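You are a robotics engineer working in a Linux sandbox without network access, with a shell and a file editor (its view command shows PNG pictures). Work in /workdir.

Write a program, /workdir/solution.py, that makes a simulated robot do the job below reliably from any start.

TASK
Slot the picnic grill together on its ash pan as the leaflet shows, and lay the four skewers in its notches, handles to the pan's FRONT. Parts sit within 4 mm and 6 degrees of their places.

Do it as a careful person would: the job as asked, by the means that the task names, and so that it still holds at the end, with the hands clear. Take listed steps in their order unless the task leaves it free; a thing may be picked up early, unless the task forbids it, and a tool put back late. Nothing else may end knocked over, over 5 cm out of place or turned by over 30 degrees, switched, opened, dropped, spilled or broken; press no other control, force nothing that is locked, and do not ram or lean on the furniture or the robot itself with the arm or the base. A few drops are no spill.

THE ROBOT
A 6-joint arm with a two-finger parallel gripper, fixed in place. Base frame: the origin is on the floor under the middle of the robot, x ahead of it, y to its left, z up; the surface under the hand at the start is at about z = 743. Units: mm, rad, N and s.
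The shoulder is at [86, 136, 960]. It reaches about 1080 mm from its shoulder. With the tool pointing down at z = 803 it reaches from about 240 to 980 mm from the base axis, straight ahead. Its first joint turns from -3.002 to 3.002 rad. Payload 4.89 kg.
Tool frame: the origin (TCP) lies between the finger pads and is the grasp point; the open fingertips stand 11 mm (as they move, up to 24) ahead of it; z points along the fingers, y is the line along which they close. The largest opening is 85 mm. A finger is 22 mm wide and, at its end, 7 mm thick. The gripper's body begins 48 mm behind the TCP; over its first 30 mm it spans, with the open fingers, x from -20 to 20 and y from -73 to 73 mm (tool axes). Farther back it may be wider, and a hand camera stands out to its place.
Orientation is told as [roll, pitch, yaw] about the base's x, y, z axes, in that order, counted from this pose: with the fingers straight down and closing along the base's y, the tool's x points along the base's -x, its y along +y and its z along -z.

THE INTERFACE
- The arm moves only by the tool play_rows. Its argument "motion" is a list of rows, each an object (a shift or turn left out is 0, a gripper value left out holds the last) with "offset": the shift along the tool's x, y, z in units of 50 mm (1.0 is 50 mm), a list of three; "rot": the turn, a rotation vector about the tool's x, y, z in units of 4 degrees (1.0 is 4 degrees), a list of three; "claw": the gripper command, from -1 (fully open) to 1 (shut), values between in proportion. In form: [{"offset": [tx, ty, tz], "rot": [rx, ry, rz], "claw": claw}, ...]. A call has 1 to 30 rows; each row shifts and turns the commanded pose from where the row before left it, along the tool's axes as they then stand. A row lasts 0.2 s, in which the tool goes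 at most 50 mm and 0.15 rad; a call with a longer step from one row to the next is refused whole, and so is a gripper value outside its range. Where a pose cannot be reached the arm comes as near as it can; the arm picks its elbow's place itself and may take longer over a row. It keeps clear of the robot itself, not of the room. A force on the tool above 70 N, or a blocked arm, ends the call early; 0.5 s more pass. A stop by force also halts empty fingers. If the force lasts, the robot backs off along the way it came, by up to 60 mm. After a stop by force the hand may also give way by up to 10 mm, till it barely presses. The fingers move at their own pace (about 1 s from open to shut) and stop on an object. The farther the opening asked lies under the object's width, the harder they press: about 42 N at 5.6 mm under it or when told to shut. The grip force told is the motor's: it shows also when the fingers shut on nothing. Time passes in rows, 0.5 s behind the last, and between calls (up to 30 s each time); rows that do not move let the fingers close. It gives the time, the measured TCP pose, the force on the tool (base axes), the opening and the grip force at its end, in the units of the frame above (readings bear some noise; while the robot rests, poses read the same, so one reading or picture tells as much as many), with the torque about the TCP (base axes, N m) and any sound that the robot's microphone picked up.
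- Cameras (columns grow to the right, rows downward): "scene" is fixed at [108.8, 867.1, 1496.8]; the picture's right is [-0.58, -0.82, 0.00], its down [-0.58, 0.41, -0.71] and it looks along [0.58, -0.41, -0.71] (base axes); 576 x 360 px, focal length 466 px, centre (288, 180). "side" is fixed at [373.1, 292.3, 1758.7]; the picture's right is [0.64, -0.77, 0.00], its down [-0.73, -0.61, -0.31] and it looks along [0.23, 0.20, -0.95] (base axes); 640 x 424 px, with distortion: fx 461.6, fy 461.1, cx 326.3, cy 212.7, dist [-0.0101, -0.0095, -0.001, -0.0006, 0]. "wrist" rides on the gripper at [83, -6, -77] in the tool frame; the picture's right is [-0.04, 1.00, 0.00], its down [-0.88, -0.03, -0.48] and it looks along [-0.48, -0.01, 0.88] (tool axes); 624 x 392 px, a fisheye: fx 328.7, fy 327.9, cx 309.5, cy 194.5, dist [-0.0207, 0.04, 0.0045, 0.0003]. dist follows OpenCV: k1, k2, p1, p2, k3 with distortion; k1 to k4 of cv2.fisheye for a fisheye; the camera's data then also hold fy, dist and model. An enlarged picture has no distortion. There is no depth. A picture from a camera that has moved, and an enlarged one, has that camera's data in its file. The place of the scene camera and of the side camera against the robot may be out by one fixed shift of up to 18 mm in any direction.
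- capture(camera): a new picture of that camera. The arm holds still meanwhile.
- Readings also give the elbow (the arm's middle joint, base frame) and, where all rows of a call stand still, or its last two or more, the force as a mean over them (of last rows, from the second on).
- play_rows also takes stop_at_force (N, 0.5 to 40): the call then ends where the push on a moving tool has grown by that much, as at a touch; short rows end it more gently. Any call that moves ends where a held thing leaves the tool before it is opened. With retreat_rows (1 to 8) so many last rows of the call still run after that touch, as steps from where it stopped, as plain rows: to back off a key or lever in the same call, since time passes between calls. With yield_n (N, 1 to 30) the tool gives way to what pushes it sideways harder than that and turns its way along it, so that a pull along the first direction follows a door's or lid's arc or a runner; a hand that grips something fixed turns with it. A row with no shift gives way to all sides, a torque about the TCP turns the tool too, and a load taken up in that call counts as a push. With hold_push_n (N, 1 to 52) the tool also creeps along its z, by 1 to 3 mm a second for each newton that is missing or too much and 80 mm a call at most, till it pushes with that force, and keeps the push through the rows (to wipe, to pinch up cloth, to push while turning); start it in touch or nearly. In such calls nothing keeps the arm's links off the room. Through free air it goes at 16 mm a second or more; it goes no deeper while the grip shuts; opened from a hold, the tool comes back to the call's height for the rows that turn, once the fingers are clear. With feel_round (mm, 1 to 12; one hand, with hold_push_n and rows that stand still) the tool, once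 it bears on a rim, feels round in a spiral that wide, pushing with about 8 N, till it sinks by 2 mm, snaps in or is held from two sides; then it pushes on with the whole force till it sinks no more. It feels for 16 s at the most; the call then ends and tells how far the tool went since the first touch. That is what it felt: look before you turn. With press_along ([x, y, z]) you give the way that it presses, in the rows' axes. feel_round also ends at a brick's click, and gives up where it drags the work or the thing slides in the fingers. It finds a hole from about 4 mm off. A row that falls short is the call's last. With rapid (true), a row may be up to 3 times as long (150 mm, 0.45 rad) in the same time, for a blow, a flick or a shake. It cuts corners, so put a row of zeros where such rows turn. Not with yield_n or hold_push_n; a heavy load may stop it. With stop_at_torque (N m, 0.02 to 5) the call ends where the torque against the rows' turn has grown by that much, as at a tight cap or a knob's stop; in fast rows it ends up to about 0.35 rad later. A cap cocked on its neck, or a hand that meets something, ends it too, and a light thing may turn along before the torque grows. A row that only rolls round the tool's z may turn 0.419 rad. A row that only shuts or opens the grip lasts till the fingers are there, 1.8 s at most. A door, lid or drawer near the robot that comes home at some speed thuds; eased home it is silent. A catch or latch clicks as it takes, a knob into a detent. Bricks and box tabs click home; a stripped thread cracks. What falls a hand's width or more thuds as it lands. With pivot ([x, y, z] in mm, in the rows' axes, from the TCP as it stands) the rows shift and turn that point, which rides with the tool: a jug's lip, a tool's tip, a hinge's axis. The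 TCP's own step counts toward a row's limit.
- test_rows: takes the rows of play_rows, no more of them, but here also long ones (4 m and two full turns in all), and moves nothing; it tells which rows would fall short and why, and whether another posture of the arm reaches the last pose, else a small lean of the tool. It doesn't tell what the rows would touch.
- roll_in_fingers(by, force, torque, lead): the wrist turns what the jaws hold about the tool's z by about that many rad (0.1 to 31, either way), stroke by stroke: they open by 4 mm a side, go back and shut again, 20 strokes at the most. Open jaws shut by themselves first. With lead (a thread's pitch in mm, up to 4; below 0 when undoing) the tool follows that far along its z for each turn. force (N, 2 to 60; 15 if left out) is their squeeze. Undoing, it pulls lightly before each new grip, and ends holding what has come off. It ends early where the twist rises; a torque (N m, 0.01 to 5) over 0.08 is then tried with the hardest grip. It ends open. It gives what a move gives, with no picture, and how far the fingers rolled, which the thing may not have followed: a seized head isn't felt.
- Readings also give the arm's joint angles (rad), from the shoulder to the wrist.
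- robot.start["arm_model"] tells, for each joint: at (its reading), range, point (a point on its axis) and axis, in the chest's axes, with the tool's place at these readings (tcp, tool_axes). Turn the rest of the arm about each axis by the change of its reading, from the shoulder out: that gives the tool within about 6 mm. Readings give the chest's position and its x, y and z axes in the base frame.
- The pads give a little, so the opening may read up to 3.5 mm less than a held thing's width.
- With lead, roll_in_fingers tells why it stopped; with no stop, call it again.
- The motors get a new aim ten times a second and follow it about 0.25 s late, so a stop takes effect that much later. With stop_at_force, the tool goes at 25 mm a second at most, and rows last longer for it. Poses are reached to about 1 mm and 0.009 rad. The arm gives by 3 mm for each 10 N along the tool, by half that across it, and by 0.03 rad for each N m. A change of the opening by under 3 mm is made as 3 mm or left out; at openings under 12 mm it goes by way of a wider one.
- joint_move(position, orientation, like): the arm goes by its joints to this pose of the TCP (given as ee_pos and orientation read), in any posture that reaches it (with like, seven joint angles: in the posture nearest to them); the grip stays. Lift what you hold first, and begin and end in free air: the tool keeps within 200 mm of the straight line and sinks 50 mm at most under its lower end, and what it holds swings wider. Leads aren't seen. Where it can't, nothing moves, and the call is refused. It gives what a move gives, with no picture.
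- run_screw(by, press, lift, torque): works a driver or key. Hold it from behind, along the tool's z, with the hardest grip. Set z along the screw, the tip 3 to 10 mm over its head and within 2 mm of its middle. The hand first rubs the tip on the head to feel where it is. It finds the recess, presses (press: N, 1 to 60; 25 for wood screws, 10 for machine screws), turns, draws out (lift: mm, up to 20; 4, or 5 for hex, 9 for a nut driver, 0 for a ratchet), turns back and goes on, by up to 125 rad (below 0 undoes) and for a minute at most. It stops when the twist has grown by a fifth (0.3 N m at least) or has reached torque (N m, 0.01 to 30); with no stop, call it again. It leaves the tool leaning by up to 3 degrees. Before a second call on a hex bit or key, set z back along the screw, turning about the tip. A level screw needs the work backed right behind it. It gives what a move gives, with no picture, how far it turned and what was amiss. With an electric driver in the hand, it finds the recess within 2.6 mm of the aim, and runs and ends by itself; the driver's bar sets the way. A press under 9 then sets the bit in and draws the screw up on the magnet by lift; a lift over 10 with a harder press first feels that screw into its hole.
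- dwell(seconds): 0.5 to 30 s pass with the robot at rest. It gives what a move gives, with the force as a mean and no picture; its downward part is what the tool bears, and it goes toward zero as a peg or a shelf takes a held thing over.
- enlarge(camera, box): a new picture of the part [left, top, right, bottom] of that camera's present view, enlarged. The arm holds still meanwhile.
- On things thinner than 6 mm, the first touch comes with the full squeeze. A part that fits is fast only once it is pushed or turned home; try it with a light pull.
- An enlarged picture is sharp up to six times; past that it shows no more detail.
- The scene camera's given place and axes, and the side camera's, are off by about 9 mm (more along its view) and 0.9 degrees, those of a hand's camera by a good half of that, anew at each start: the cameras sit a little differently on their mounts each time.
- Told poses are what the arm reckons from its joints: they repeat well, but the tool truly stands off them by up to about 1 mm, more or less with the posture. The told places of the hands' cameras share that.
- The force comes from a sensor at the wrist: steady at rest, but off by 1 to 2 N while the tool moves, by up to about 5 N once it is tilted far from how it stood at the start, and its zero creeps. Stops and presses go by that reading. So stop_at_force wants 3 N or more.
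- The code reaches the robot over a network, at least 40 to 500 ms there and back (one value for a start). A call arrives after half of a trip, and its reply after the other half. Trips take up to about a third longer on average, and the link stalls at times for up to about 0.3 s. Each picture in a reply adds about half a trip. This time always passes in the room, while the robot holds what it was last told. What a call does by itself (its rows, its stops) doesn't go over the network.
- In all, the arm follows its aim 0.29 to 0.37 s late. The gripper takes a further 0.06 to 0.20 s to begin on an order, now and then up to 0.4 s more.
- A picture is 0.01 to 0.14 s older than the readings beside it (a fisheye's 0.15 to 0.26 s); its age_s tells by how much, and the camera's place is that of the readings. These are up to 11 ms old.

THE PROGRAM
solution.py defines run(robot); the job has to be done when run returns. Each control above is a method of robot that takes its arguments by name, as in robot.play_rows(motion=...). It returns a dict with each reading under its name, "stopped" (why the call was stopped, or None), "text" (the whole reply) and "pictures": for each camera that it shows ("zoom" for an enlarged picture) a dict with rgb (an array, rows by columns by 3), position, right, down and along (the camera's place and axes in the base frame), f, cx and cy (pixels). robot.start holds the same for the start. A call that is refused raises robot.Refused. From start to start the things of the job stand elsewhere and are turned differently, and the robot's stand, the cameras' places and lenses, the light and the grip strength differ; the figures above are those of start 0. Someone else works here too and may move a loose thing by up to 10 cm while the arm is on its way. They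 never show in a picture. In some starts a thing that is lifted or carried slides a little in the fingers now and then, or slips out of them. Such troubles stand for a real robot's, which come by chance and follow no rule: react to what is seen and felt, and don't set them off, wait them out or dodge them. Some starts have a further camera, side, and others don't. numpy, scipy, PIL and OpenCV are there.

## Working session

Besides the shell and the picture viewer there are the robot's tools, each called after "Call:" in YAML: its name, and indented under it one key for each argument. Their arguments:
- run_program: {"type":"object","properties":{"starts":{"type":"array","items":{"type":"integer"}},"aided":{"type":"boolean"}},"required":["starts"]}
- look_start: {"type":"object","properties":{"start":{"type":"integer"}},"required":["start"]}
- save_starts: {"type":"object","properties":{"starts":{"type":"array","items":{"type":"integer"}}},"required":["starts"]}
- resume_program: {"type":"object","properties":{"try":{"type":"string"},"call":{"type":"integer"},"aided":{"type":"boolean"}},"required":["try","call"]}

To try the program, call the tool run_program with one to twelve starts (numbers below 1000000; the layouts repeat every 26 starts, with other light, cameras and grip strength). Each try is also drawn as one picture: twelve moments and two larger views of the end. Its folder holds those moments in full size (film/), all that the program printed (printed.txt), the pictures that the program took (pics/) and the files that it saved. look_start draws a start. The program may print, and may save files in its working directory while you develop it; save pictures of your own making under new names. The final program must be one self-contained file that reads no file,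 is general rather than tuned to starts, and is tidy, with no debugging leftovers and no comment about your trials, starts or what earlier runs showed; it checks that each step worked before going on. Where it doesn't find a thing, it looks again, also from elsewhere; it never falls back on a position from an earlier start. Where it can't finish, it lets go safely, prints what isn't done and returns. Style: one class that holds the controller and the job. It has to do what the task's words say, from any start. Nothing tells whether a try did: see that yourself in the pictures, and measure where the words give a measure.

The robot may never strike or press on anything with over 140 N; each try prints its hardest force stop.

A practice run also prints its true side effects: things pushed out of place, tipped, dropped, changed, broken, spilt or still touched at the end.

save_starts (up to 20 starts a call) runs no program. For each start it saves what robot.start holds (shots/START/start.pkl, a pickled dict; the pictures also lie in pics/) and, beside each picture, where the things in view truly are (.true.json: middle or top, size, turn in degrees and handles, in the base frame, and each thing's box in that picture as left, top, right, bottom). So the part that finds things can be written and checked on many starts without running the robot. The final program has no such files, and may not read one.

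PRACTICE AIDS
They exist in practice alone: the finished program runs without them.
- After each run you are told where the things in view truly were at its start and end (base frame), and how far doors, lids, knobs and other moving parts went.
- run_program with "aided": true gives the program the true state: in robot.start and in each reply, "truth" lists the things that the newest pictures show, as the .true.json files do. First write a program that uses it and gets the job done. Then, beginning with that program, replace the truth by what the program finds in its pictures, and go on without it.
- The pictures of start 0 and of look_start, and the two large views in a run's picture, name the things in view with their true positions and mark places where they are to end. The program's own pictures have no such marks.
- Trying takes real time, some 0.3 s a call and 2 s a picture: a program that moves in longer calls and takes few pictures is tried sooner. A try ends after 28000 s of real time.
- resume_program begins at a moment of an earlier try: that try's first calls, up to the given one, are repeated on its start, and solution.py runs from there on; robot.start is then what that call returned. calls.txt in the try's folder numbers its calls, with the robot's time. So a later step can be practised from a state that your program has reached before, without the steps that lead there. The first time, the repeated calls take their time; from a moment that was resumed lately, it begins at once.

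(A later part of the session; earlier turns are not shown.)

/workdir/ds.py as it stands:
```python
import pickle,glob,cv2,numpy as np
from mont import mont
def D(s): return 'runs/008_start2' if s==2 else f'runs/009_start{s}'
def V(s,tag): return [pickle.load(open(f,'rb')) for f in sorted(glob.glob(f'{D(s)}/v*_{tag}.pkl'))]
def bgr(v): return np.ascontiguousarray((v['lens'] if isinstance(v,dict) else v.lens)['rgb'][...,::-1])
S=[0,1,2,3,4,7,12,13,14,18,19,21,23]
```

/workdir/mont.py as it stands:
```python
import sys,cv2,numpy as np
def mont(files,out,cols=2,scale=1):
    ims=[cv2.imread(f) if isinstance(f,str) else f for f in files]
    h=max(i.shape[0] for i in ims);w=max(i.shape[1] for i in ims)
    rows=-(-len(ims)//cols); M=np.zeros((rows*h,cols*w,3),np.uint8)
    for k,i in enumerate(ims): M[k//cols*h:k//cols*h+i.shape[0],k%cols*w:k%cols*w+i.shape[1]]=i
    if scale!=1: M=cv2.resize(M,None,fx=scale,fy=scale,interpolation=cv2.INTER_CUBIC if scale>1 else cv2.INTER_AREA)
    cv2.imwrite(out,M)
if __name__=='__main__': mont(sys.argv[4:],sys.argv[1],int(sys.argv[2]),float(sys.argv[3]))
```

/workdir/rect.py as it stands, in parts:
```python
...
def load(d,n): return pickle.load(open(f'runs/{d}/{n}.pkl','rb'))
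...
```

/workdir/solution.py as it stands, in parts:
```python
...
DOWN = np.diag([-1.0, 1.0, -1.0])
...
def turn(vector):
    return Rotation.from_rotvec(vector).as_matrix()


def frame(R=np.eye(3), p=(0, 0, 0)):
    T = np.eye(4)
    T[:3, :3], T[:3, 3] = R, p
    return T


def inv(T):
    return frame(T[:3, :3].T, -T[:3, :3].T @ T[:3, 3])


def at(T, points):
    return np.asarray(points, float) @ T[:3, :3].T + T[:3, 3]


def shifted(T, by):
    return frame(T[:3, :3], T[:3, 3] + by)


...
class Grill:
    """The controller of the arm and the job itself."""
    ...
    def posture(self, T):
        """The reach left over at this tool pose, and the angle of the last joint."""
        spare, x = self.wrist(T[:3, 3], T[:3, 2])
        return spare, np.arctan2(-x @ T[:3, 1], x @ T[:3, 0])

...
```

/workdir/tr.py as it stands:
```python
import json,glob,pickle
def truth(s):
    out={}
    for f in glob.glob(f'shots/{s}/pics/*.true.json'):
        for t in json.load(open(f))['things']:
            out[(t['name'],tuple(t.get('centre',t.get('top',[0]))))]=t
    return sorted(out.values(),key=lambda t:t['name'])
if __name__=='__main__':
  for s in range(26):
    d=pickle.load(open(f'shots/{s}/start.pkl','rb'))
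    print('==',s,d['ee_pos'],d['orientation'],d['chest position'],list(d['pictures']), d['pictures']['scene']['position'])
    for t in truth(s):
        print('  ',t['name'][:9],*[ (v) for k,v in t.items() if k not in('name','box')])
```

View /workdir/pics/a.png

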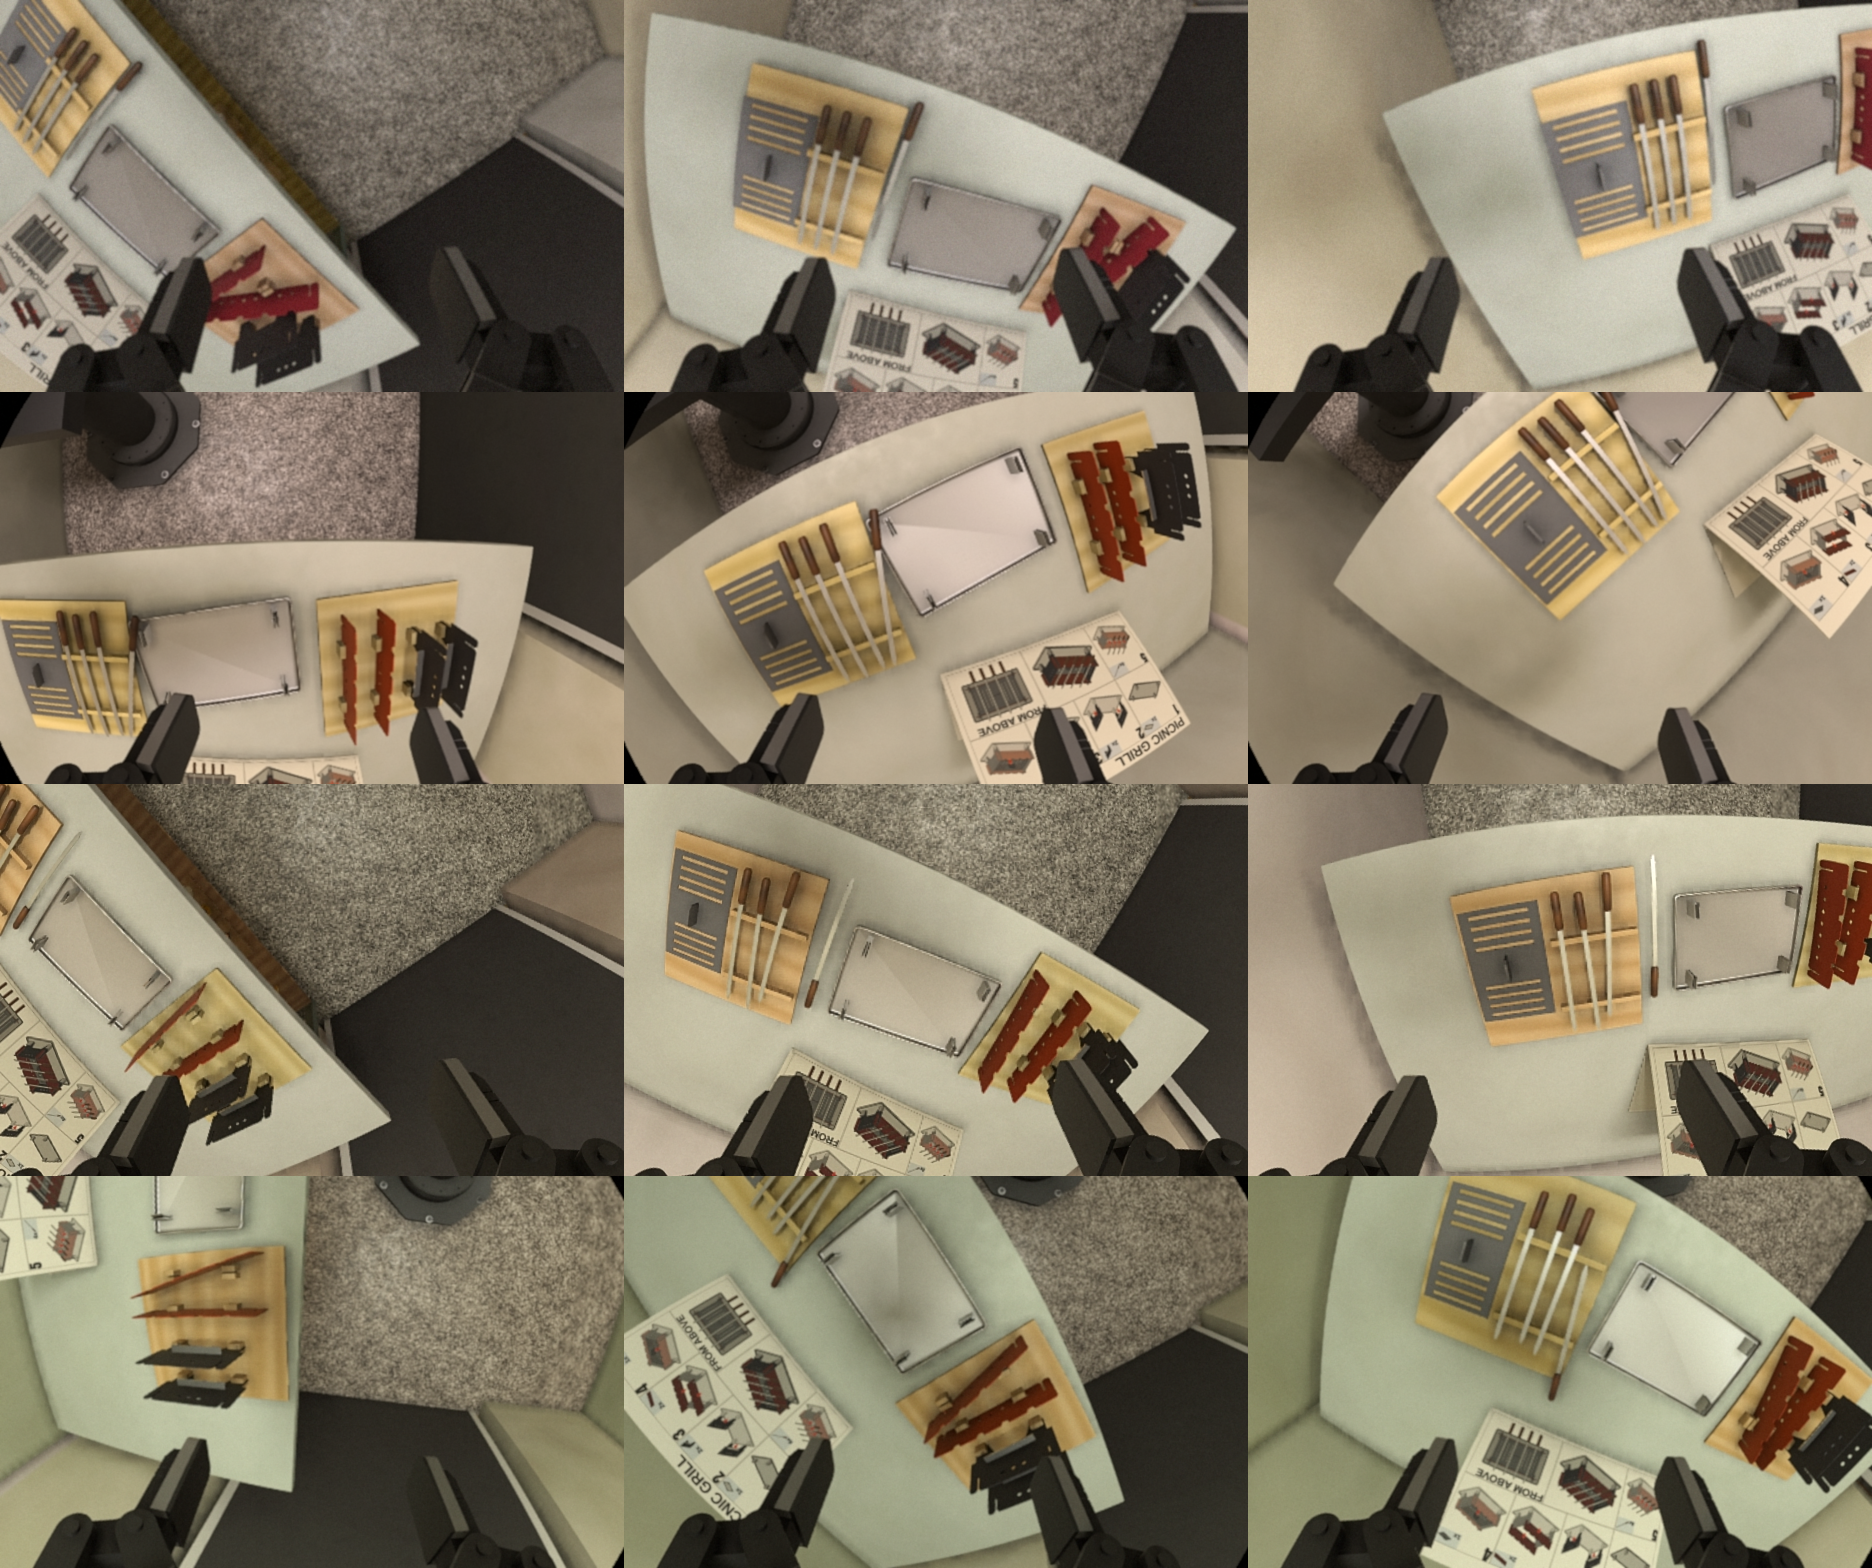

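View /workdir/pics/b.png

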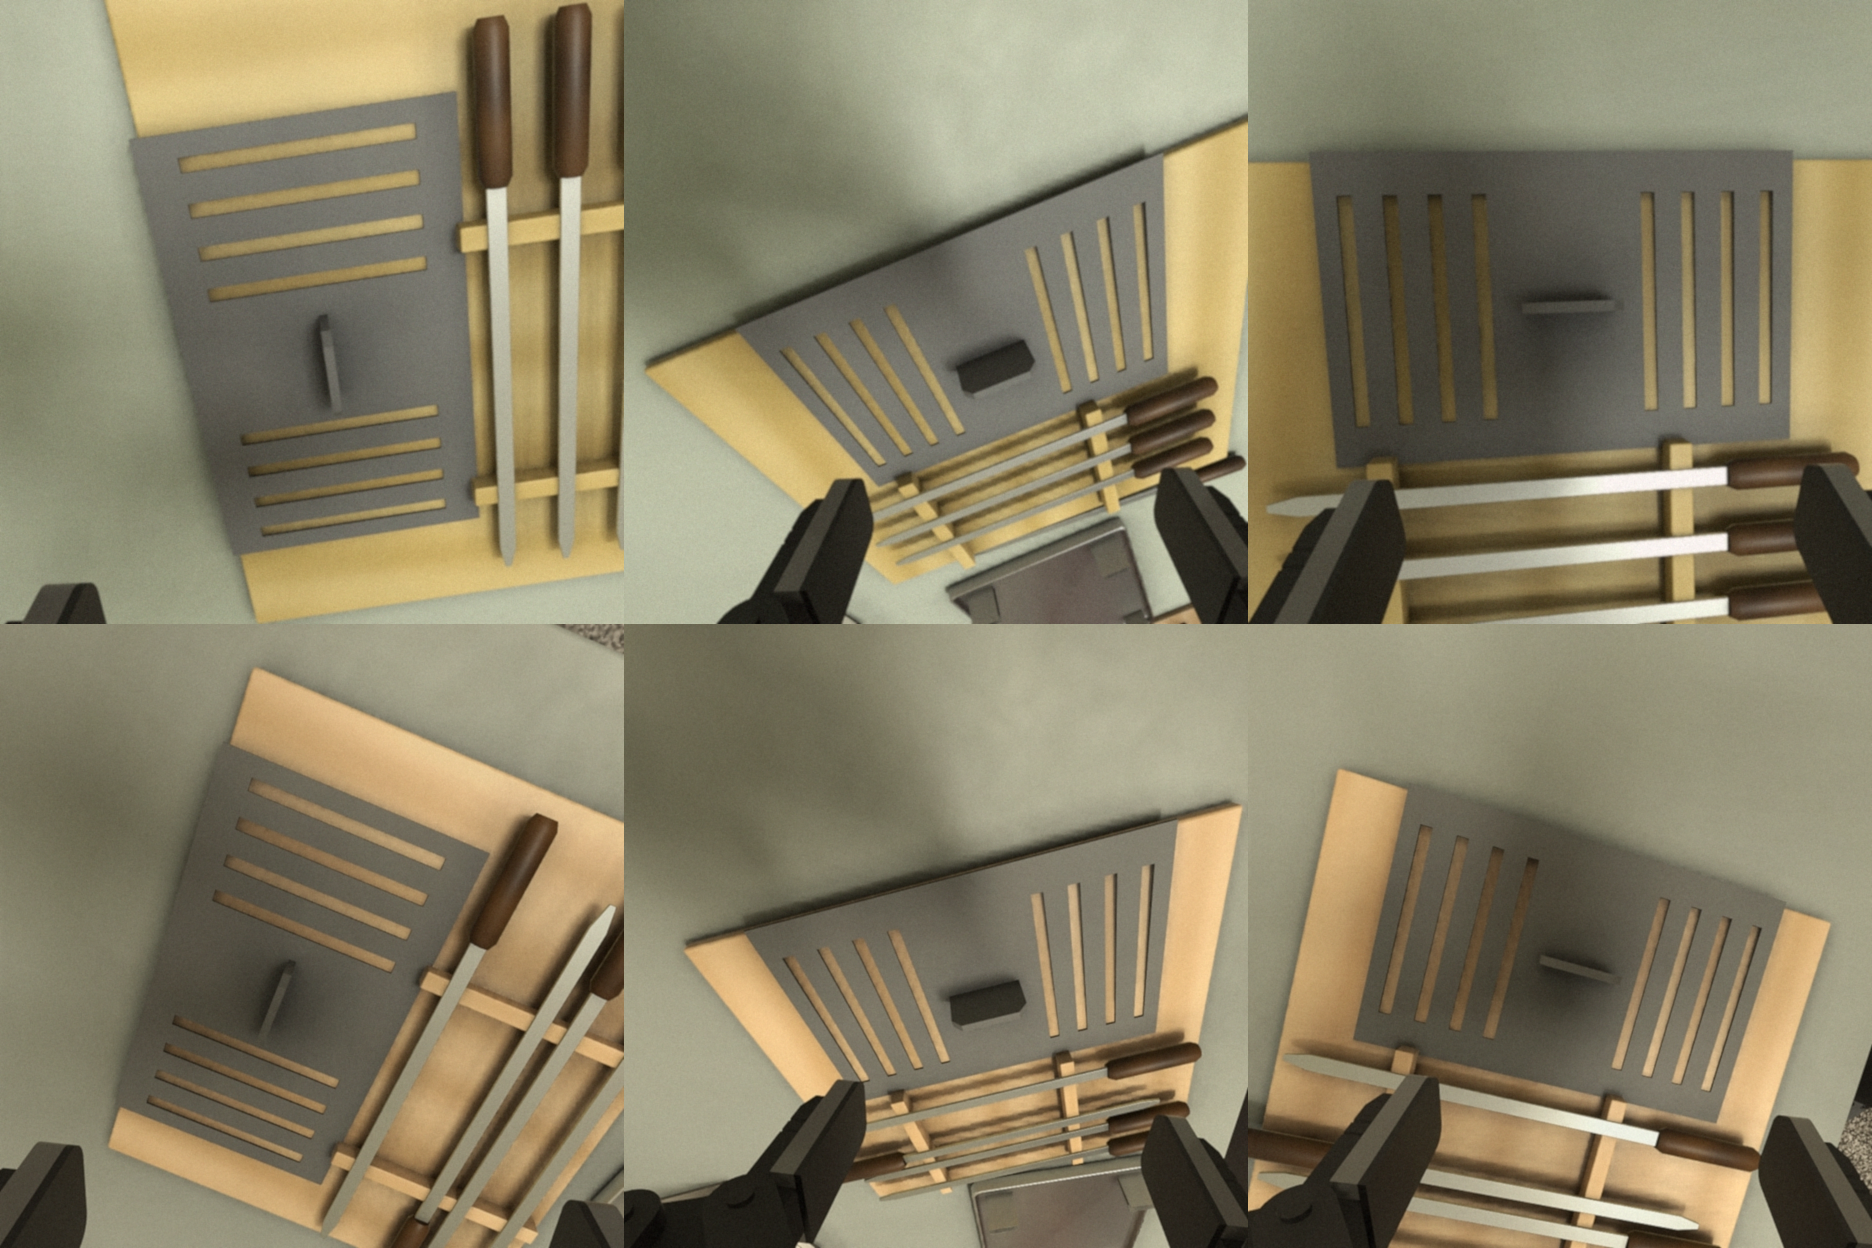

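```bash
cd /workdir; for s in 1 3 4 7 12 13 19 21 23; do echo == $s; grep -E "moved|MOVED|LOST|NO GR" runs/009_start$s/printed.txt | grep -v -E "moved \[ ?-?[01]\. +-?[01]\. +-?0\.\]" | cut -c1-70 | tr '\n' ';'; echo;  grep -E "carry" runs/009_start$s/printed.txt | sed -E 's/.*inhand (\[.*\]) yaw ([-0-9.]+) tilt ([0-9]+).*/\1 \2 \3/' | tr -s ' '| tr '\n' ';'; echo; done
```

```text
== 1
end t 93.0 moved [-1. -4.  0.] tilt 2;  pan moved [ 0. -4.  0.];side t 145.6 moved [  0. -11.   0.] tilt 2;  pan moved [ 22. -21.   0.];side t 199.8 moved [  8. -24.  -9.] tilt 47;LOST;grate t 222.3 moved [ 0. -2.  0.] tilt 0;skewer t 255.2 moved [ 0. -2.  0.] tilt 0;
[-4.9 -6.8 -6.6] 0.2 5;[-20. -6. 7.8] -1.0 38;[ 0.4 -0.2 0.1] -0.0 0;[ -2.9 -127.9 -66.6] 177.1 4;[-0.9 -0.1 0.5] 0.1 2;[ 1.2 0.2 -0.8] 0.3 0;[ 1.1 0.3 -0.4] -0.0 0;[ 1.2 -0.4 -2.7] -0.1 0;[ 2. -0.3 -0.4] -0.1 0;
== 3
end t 89.2 moved [-1. -6.  0.] tilt 2;  pan moved [ 0. -2. -0.];side t 146.2 moved [  4. -38. -29.] tilt 85;LOST;side t 171.5 moved [ -1. -11.   0.] tilt 0;  pan moved [-3.  0.  0.];
[-1.5 -6.1 0.1] 0.3 0;[-3.9 -6. -3.7] 0.2 1;[-137.2 -80. -166.5] 90.1 85;[-2.5 0.8 1.3] 0.2 1;[ 1.1 0.8 -6.2] 0.2 0;[ 4.1 -0. -4.8] 0.1 3;[-1.4 0.4 1.4] 0.0 0;[-0.7 -0.2 2.6] 0.1 0;[-1.9 0.3 3.8] -0.1 1;
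== 4
  pan moved [ 0. -3.  0.];LOST;end t 83.1 moved [-3. -5.  0.] tilt 2;side t 130.2 moved [ -2. -11.   0.] tilt 0;side t 175.1 moved [ -3. -11.   0.] tilt 0;skewer t 275.3 moved [ 99. 193. 126.] tilt 4;skewer t 311.4 moved [ 75. 176. 124.] tilt 4;LOST;skewer t 338.2 moved [ 77. 207. 124.] tilt 4;LOST;skewer t 364.9 moved [ 74. 277. 121.] tilt 0;
[-124.5 43.4 -191.5] 11.4 94;[ 1.1 -7. -0.1] 0.1 1;[0. 0.7 3.1] -0.1 0;[-0.5 -0.5 2.1] -0.0 0;[ 1.2 0.1 -2.2] 0.2 1;[-0.6 -0.3 -7.2] -0.9 7;[ -9.1 80.7 -34.6] -14.0 9;[ 95.1 23.2 -21.6] -108.0 0;[1.3 0.3 1.9] 0.1 4;
== 7
end t 73.3 moved [ 0. -4.  0.] tilt 2;side t 109.1 moved [ 1. -9.  0.] tilt 0;side t 143.1 moved [ 2. -8.  0.] tilt 0;  pan moved [ -1. -11.   0.];LOST;
[ 1.6 -7.1 -0.1] -0.1 1;[ 0.8 -5.9 -2.4] 0.2 1;[-1.5 0.1 -0.5] -0.1 0;[-0.3 0.4 -0.9] -0.2 1;[1.9 0. 1.5] 0.2 1;[ 2.2 -239.5 -142.7] -12.1 1;[-1.5 -0.1 -0.3] -0.1 0;[-1.7 -0.7 -0.5] -0.2 0;[-1.5 -0.9 0.7] -0.1 0;
== 12
end t 89.9 moved [ 12. -25.  -4.] tilt 31;  MOVED at hover [-11.  31.  -9.] 31;LOST;side t 121.3 moved [0. 4. 0.] tilt 2;side t 153.8 moved [-5. -9. -5.] tilt 41;LOST;skewer t 268.0 moved [-1.  2.  0.] tilt 0;
[ -1.8 -7.1 -10.2] 0.1 0;[ 0.7 -145.4 -95.1] 179.9 1;[1.8 0.5 0.2] 0.1 0;[ -2.5 142.6 -101.3] 0.3 3;[ 0.1 -0.4 -3.8] 0.2 0;[ 0. -0. -1.9] 0.0 0;[-1.2 -0.3 -2.1] 0.1 0;[-0.4 -0.4 -2. ] -0.3 0;[-0.4 -0.2 -1.4] 0.1 0;
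== 13
end t 71.3 moved [ 1. -4.  0.] tilt 2;side t 106.7 moved [  2. -10.   0.] tilt 2;side t 136.7 moved [ -4. -22. -10.] tilt 46;LOST;
[ 1. -6.4 -0.4] -0.1 0;[ 0.9 -6.7 -1. ] 0.1 1;[ 0.9 -0.9 1.1] 0.3 1;[ 2.3 136.2 -95.6] -0.2 0;[ 1.3 0.7 -0.9] 0.1 1;[-0.2 -0.1 -3. ] 0.5 0;[-0.8 0.5 -4.1] 0.3 0;[ 0.9 -0.2 -4.9] 0.4 1;[-0. 0.4 -4.7] 0.1 0;
== 19
end t 72.3 moved [ 0. -6.  0.] tilt 2;side t 107.8 moved [ -1. -10.   0.] tilt 0;side t 142.9 moved [ -1. -11.   0.] tilt 0;LOST;
[-0. -6.1 -0.9] 0.1 1;[-1.6 -6. -0.1] 0.0 1;[-0.5 0.4 2. ] -0.2 1;[-1. -0.1 0.6] -0.5 0;[ 3.2 0.7 -0.4] 0.4 0;[ 97.5 -244.2 -132.9] -165.1 7;[-0.5 -0.2 0.5] 0.0 0;[ 0.6 -0.8 0.1] 0.0 0;[-0.8 -0.2 -0.1] -0.2 0;
== 21
end t 86.9 moved [-1. -2.  0.] tilt 3;side t 122.1 moved [  1.   2. -12.] tilt 51;LOST;
[ 0.5 -6.4 -0.8] 0.1 0;[ 1.2 -6.5 -0.1] -0.0 0;[-219.8 -56.4 -152.1] -82.0 52;[-0.4 0.5 -0.7] -0.1 0;[ 2.8 -0.4 0.3] -0.0 1;[-1.5 -0.3 2.7] 0.1 0;[-0.8 -0.5 3.6] 0.1 0;[-0.6 -0.1 3.3] 0.0 0;[-0.9 0.6 4.3] 0.2 0;
== 23
end t 77.0 moved [-1. -5.  0.] tilt 2;side t 114.0 moved [ -3. -11.   0.] tilt 0;side t 148.0 moved [ -3. -11.   0.] tilt 0;
[-1.9 -6.8 -2.1] 0.1 0;[-0.7 -5.9 -0.1] -0.1 0;[ 0.1 -0.4 -2.2] 0.1 0;[-0.5 1.1 0.1] -0.1 0;[ 1.2 -0.4 0.6] -0.2 0;[ 0.4 -0.8 1.7] -0.2 6;[-0.2 -1.2 1.3] -0.1 0;[-1.1 -1.1 1.3] -0.2 0;[-0. -0.6 1.4] -0.0 0;
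```

```bash
cd /workdir; head -28 runs/009_start1/printed.txt | cut -c1-120 | grep -v -E "zoom|down"; echo; head -9 runs/009_start4/printed.txt | cut -c1-140; echo; head -12 runs/009_start12/printed.txt | cut -c1-120; grep -B4 -A2 "left the tool" runs/009_start14/printed.txt | cut -c1-140
python -c "
from ds import *
mont([bgr(v) for s in (12,18,3) for v in (V(s,'end_grip')[0],V(s,'end_carry')[0],V(s,'side_carry')[-1 if s==3 else 0])],'pics/a.png',3)
"
```

```text
end t 44.8 moved [0. 0. 0.] tilt 1
  grasp [-40.   0. 106.] [ 0.77 -0.   -0.64]
  grip True 2.1 22.6 [0.16 0.74 1.28]
   grip t 55.6 inhand [-0.9 -7.6 -0.9] yaw 0.0 tilt 2 w 2.1 [0.16 0.74 1.28] [0.49, 0.1, 0.35]
  weight 2.9
   carry t 62.4 inhand [-4.9 -6.8 -6.6] yaw 0.2 tilt 5 w 2.1 [ 0.6 -1.5 -1.5] [0.17, 0.17, 0.25]
  pan moved [0. 0. 0.]
   seated t 79.8 inhand [-10.2  -6.6  -8.2] yaw 0.3 tilt 12 w 2.1 [ 0.  -0.5  0.9] [0.42, -0.01, 0.3]
  result [-8.7 -7.6 12.9] 12
end t 93.0 moved [-1. -4.  0.] tilt 2
  grasp [  0.   0. 106.] [ 0.34  0.03 -0.94]
  grip True 2.1 22.5 [0.3  1.46 0.48]
   grip t 108.2 inhand [-0.1 -9.  -1.6] yaw -0.2 tilt 2 w 2.1 [0.3  1.46 0.48] [0.11, 0.02, 0.14]
  weight 3.2
   carry t 117.5 inhand [-20.   -6.    7.8] yaw -1.0 tilt 38 w 2.1 [-0.1  0.7 -2.3] [-0.11, 0.02, 0.03]
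  pan moved [ 0. -4.  0.]

end t 55.0 moved [0. 0. 0.] tilt 1
  grasp [-40.   0. 116.] [ 0.34 -0.01 -0.94]
  grip True 1.9 39.0 [1.41 3.18 0.39]
   grip t 66.6 inhand [-0.5 -8.5 -0. ] yaw 0.1 tilt 2 w 1.9 [1.41 3.18 0.39] [0.3, 0.17, 0.02]
  weight 1.01
   !! 73.7 ['stopped in row 10: the held thing left the tool; the commanded pose is now the measured one']
   carry t 73.7 inhand [-124.5   43.4 -191.5] yaw 11.4 tilt 94 w 0.0 [ 1.2 -1.1  0.1] [0.12, 0.18, 0.06]
  pan moved [ 0. -3.  0.]
   zoom t 73.7 inhand [-124.5   43.4 -191.5] yaw 11.4 tilt 94 w 0.0 [ 1.2 -1.1  0.1] [0.12, 0.18, 0.06]

end t 43.5 moved [0. 0. 0.] tilt 6
  grasp [  0.   0. 113.] [ 0.34 -0.11 -0.93]
  grip True 1.9 30.0 [-0.49 -4.07  2.13]
   grip t 52.7 inhand [ -0.3 -13.8  -0.4] yaw -0.1 tilt 8 w 1.9 [-0.49 -4.07  2.13] [-0.53, -0.02, 0.07]
  weight -1.18
   carry t 59.2 inhand [ -1.8  -7.1 -10.2] yaw 0.1 tilt 0 w 1.9 [ 0.3 -0.8 -2.2] [0.1, 0.06, 0.08]
  pan moved [0. 0. 0.]
   zoom t 59.2 inhand [ -1.8  -7.1 -10.2] yaw 0.1 tilt 0 w 1.9 [ 0.3 -0.8 -2.2] [0.1, 0.06, 0.08]
  down False 10.3 [-1.2 -0.3 -0.3] [0.03, -0.1, 0.13] 1.9 [0.9 0.1 0. ]
  down False 10.3 [-0.9 -0.9 -1.7] [0.07, -0.07, 0.22] 1.9 [0.7 0.1 0. ]
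  down False 10.2 [-0.4 -0.7 -1.3] [0.03, -0.11, 0.08] 1.9 [1.8 0.3 0. ]
  down False 32.3 [ 0.6 -1.1 -3. ] [-0.04, -0.02, 0.11] 1.9 [1.  0.4 0. ]
  grasp [-88.   0.  17.] [ 0.  0. -1.]
  grip True 14.4 25.2 [ 0.18  0.15 -0.03]
   grip t 300.0 inhand [ 0.4 -0.2 -1.7] yaw -0.1 tilt 0 w 14.4 [ 0.18  0.15 -0.03] [0.0, 0.06, 0.02]
  weight 0.89
   !! 305.2 ['stopped in row 4: the held thing left the tool; the commanded pose is now the measured one']
   carry t 305.2 inhand [-1.000e-01 -6.180e+01 -1.424e+02] yaw 176.9 tilt 180 w 0.0 [ 0.  -0.1 -0.5] [0.02, -0.01, 0.02]
  pan moved [0. 0. 0.]
```

View /workdir/pics/a.png

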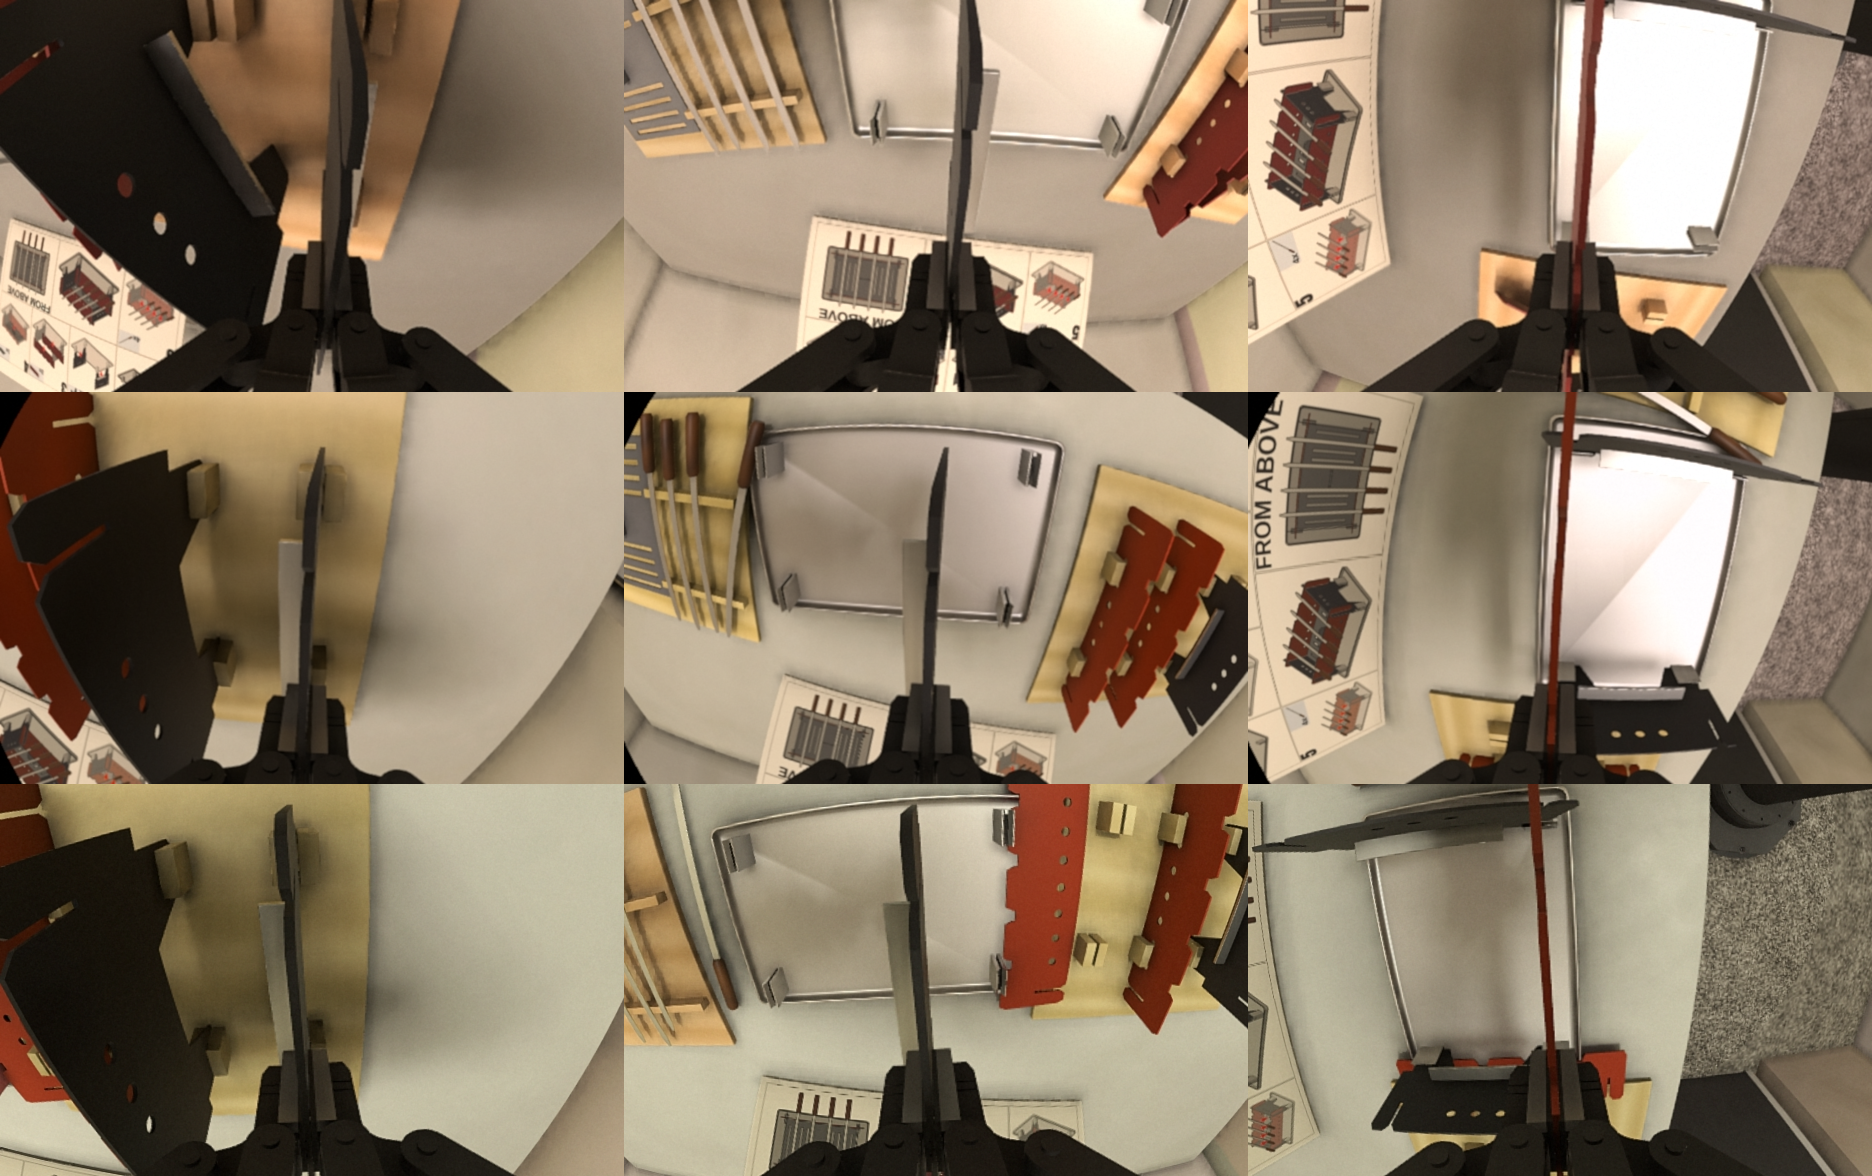

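```bash
cd /workdir; cat > t1.py <<'E'
import pickle,types
from solution import *
from tr import truth
for st in range(26):
    d=pickle.load(open(f'shots/{st}/start.pkl','rb')); g=Grill(types.SimpleNamespace(start=d))
    ends=sorted([t for t in truth(st) if 'end' in t['name']],key=lambda t:-t['centre'][1]); o=[]
    for t in ends[:1]:
        s=t['size'][0]/170; yaw=(t['yaw']+90)%180-90; R=turn(Z*np.radians(yaw)); k=1 if abs(t['yaw'])<90 else -1
        T=frame(R,t['centre']+R@[0,6.5*k,-60*s])
        for lean in (0,6):
          best=None
          for b in range(0,95,5):
            for x in range(0,-90,-5):
                for dz in (0,6,12):
                    G=frame(turn(X*np.radians(lean))@turn(-Y*np.radians(b))@DOWN,[x,0,120*s-dz])
                    pts=at(inv(G),[(u*s,0,120*s) for u in np.linspace(-85,85,60)]+[(-85*s,0,u*s) for u in np.linspace(40,120,30)])
                    if (pts[abs(pts[:,0])<25][:,2]<-45).any(): continue
                    if min(g.posture(T@G)[0],g.posture(shifted(T@G,Z*30))[0])>3 and (best is None or abs(x)<abs(best[1])): best=(b,x,dz)
          o.append(best)
    print(st,ends[0]['centre'],ends[0]['yaw'],ends[0]['tilt'],o)
E
python t1.py
```

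```text
0 [623.0, 859.0, 814.0] -173.0 5 [(50, -20, 0), (50, 0, 0)]
1 [584.0, 855.0, 805.0] -1.0 1 [(55, -50, 0), (50, -20, 0)]
2 [514.0, 738.0, 813.0] 4.0 1 [(0, 0, 0), (0, 0, 0)]
3 [651.0, 707.0, 803.0] -1.0 1 [(10, 0, 0), (0, 0, 0)]
4 [704.0, 728.0, 805.0] -5.0 1 [(30, 0, 12), (25, 0, 0)]
5 [717.0, 685.0, 801.0] -15.0 1 [(25, 0, 0), (15, 0, 0)]
6 [503.0, 816.0, 813.0] 12.0 1 [(10, 0, 6), (5, 0, 0)]
7 [585.0, 689.0, 808.0] 13.0 1 [(0, 0, 0), (0, 0, 0)]
8 [576.0, 722.0, 801.0] -6.0 1 [(0, 0, 0), (0, 0, 0)]
9 [652.0, 606.0, 813.0] 0.0 1 [(0, 0, 0), (0, 0, 0)]
10 [603.0, 683.0, 809.0] -5.0 1 [(0, 0, 0), (0, 0, 0)]
11 [685.0, 657.0, 800.0] -178.0 3 [(0, 0, 0), (0, 0, 0)]
12 [628.0, 730.0, 817.0] 178.0 6 [(10, 0, 0), (0, 0, 0)]
13 [532.0, 751.0, 800.0] 13.0 1 [(0, 0, 0), (0, 0, 0)]
14 [741.0, 752.0, 812.0] -14.0 1 [None, (50, -80, 6)]
15 [676.0, 686.0, 817.0] -7.0 1 [(10, 0, 6), (5, 0, 0)]
16 [671.0, 638.0, 811.0] 2.0 1 [(0, 0, 0), (0, 0, 0)]
17 [537.0, 760.0, 810.0] 5.0 1 [(0, 0, 6), (0, 0, 0)]
18 [559.0, 780.0, 811.0] 7.0 1 [(10, 0, 0), (5, 0, 0)]
19 [545.0, 599.0, 817.0] 0.0 2 [(0, 0, 0), (0, 0, 0)]
20 [555.0, 768.0, 801.0] 8.0 2 [(5, 0, 0), (0, 0, 0)]
21 [791.0, 573.0, 804.0] -1.0 1 [(10, 0, 0), (5, 0, 0)]
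22 [637.0, 709.0, 817.0] -6.0 1 [(10, 0, 0), (0, 0, 0)]
23 [576.0, 631.0, 807.0] -11.0 1 [(0, 0, 0), (0, 0, 0)]
24 [561.0, 877.0, 817.0] 9.0 1 [(55, -15, 0), (45, 0, 6)]
25 [537.0, 745.0, 804.0] 5.0 1 [(0, 0, 0), (0, 0, 0)]
```

```bash
cd /workdir; cat > t1.py <<'E'
import pickle,types
from solution import *
from tr import truth
for st in (0,1,14,24):
    d=pickle.load(open(f'shots/{st}/start.pkl','rb')); g=Grill(types.SimpleNamespace(start=d))
    ends=sorted([t for t in truth(st) if 'end' in t['name']],key=lambda t:-t['centre'][1]); o=[]
    for t in ends:
        s=t['size'][0]/170; yaw=(t['yaw']+90)%180-90; R=turn(Z*np.radians(yaw)); k=1 if abs(t['yaw'])<90 else -1
        T=frame(R,t['centre']+R@[0,6.5*k,-60*s]); o=[]
        for x in (0,-20,-40,-60,-80,-95):
          best=(-999,)
          for b in range(0,95,5):
                for dz in (-6,0,6,12):
                    G=frame(turn(-Y*np.radians(b))@DOWN,[x,0,120*s-dz])
                    pts=at(inv(G),[(u*s,0,120*s) for u in np.linspace(-85,85,60)]+[(-85*s,0,u*s) for u in np.linspace(40,120,30)])
                    if (pts[abs(pts[:,0])<25][:,2]<-45).any(): continue
                    best=max(best,(round(min(g.posture(T@G)[0],g.posture(shifted(T@G,Z*28))[0])),b,dz))
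          o.append(best)
        print(st,t['centre'],t['yaw'],o)
    print([(t['name'][:9],t['centre'],t['yaw'],t['size']) for t in truth(st) if t['name'][:3] in('red','ste','pla')])
E
python t1.py; python -c "
from ds import *
mont([bgr(v) for s in (14,0) for v in V(s,'rack')],'pics/a.png',3)
"
```

```text
0 [623.0, 859.0, 814.0] -173.0 [(-5, 55, 6), (6, 55, 0), (16, 55, 6), (27, 55, 12), (37, 55, 12), (44, 55, 12)]
0 [632.0, 791.0, 814.0] -173.0 [(51, 55, 6), (63, 55, 0), (74, 55, 6), (85, 55, 12), (96, 55, 12), (104, 55, 6)]
[('red side ', [612.0, 725.0, 789.0], 162.0, [256.0, 2.0, 73.0]), ('red side ', [650.0, 654.0, 789.0], -173.0, [256.0, 2.0, 73.0]), ('steel ash', [692.0, 452.0, 762.0], -81.0, [283.0, 189.0, 38.0])]
1 [584.0, 855.0, 805.0] -1.0 [(-15, 55, 6), (-7, 55, 6), (0, 55, 12), (7, 55, 12), (13, 55, 12), (18, 55, 12)]
1 [583.0, 791.0, 805.0] -1.0 [(44, 55, 6), (52, 55, 6), (60, 55, 12), (67, 55, 12), (74, 55, 12), (79, 55, 12)]
[('red side ', [587.0, 736.0, 780.0], 19.0, [240.0, 2.0, 69.0]), ('red side ', [581.0, 666.0, 780.0], 179.0, [240.0, 2.0, 69.0]), ('steel ash', [639.0, 414.0, 755.0], -84.0, [265.0, 177.0, 35.0])]
14 [741.0, 752.0, 812.0] -14.0 [(-32, 55, 0), (-25, 55, 6), (-19, 55, 6), (-13, 55, 12), (-7, 55, 12), (-4, 60, 6)]
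14 [725.0, 687.0, 812.0] -14.0 [(30, 55, 0), (38, 55, 6), (45, 55, 6), (51, 55, 12), (57, 55, 12), (61, 55, 12)]
[('red side ', [710.0, 624.0, 786.0], 166.0, [251.0, 2.0, 72.0]), ('red side ', [694.0, 559.0, 786.0], 166.0, [251.0, 2.0, 72.0]), ('steel ash', [696.0, 329.0, 760.0], -82.0, [278.0, 185.0, 37.0])]
24 [561.0, 877.0, 817.0] 9.0 [(-3, 55, 0), (8, 55, 6), (18, 55, 6), (27, 55, 12), (36, 55, 12), (43, 55, 12)]
24 [571.0, 811.0, 817.0] 9.0 [(54, 55, 0), (65, 55, 6), (76, 55, 6), (86, 55, 12), (96, 55, 12), (103, 55, 12)]
[('red side ', [580.0, 748.0, 792.0], 9.0, [250.0, 2.0, 72.0]), ('red side ', [590.0, 682.0, 792.0], -171.0, [250.0, 2.0, 72.0]), ('steel ash', [615.0, 451.0, 765.0], -79.0, [277.0, 184.0, 37.0])]
```

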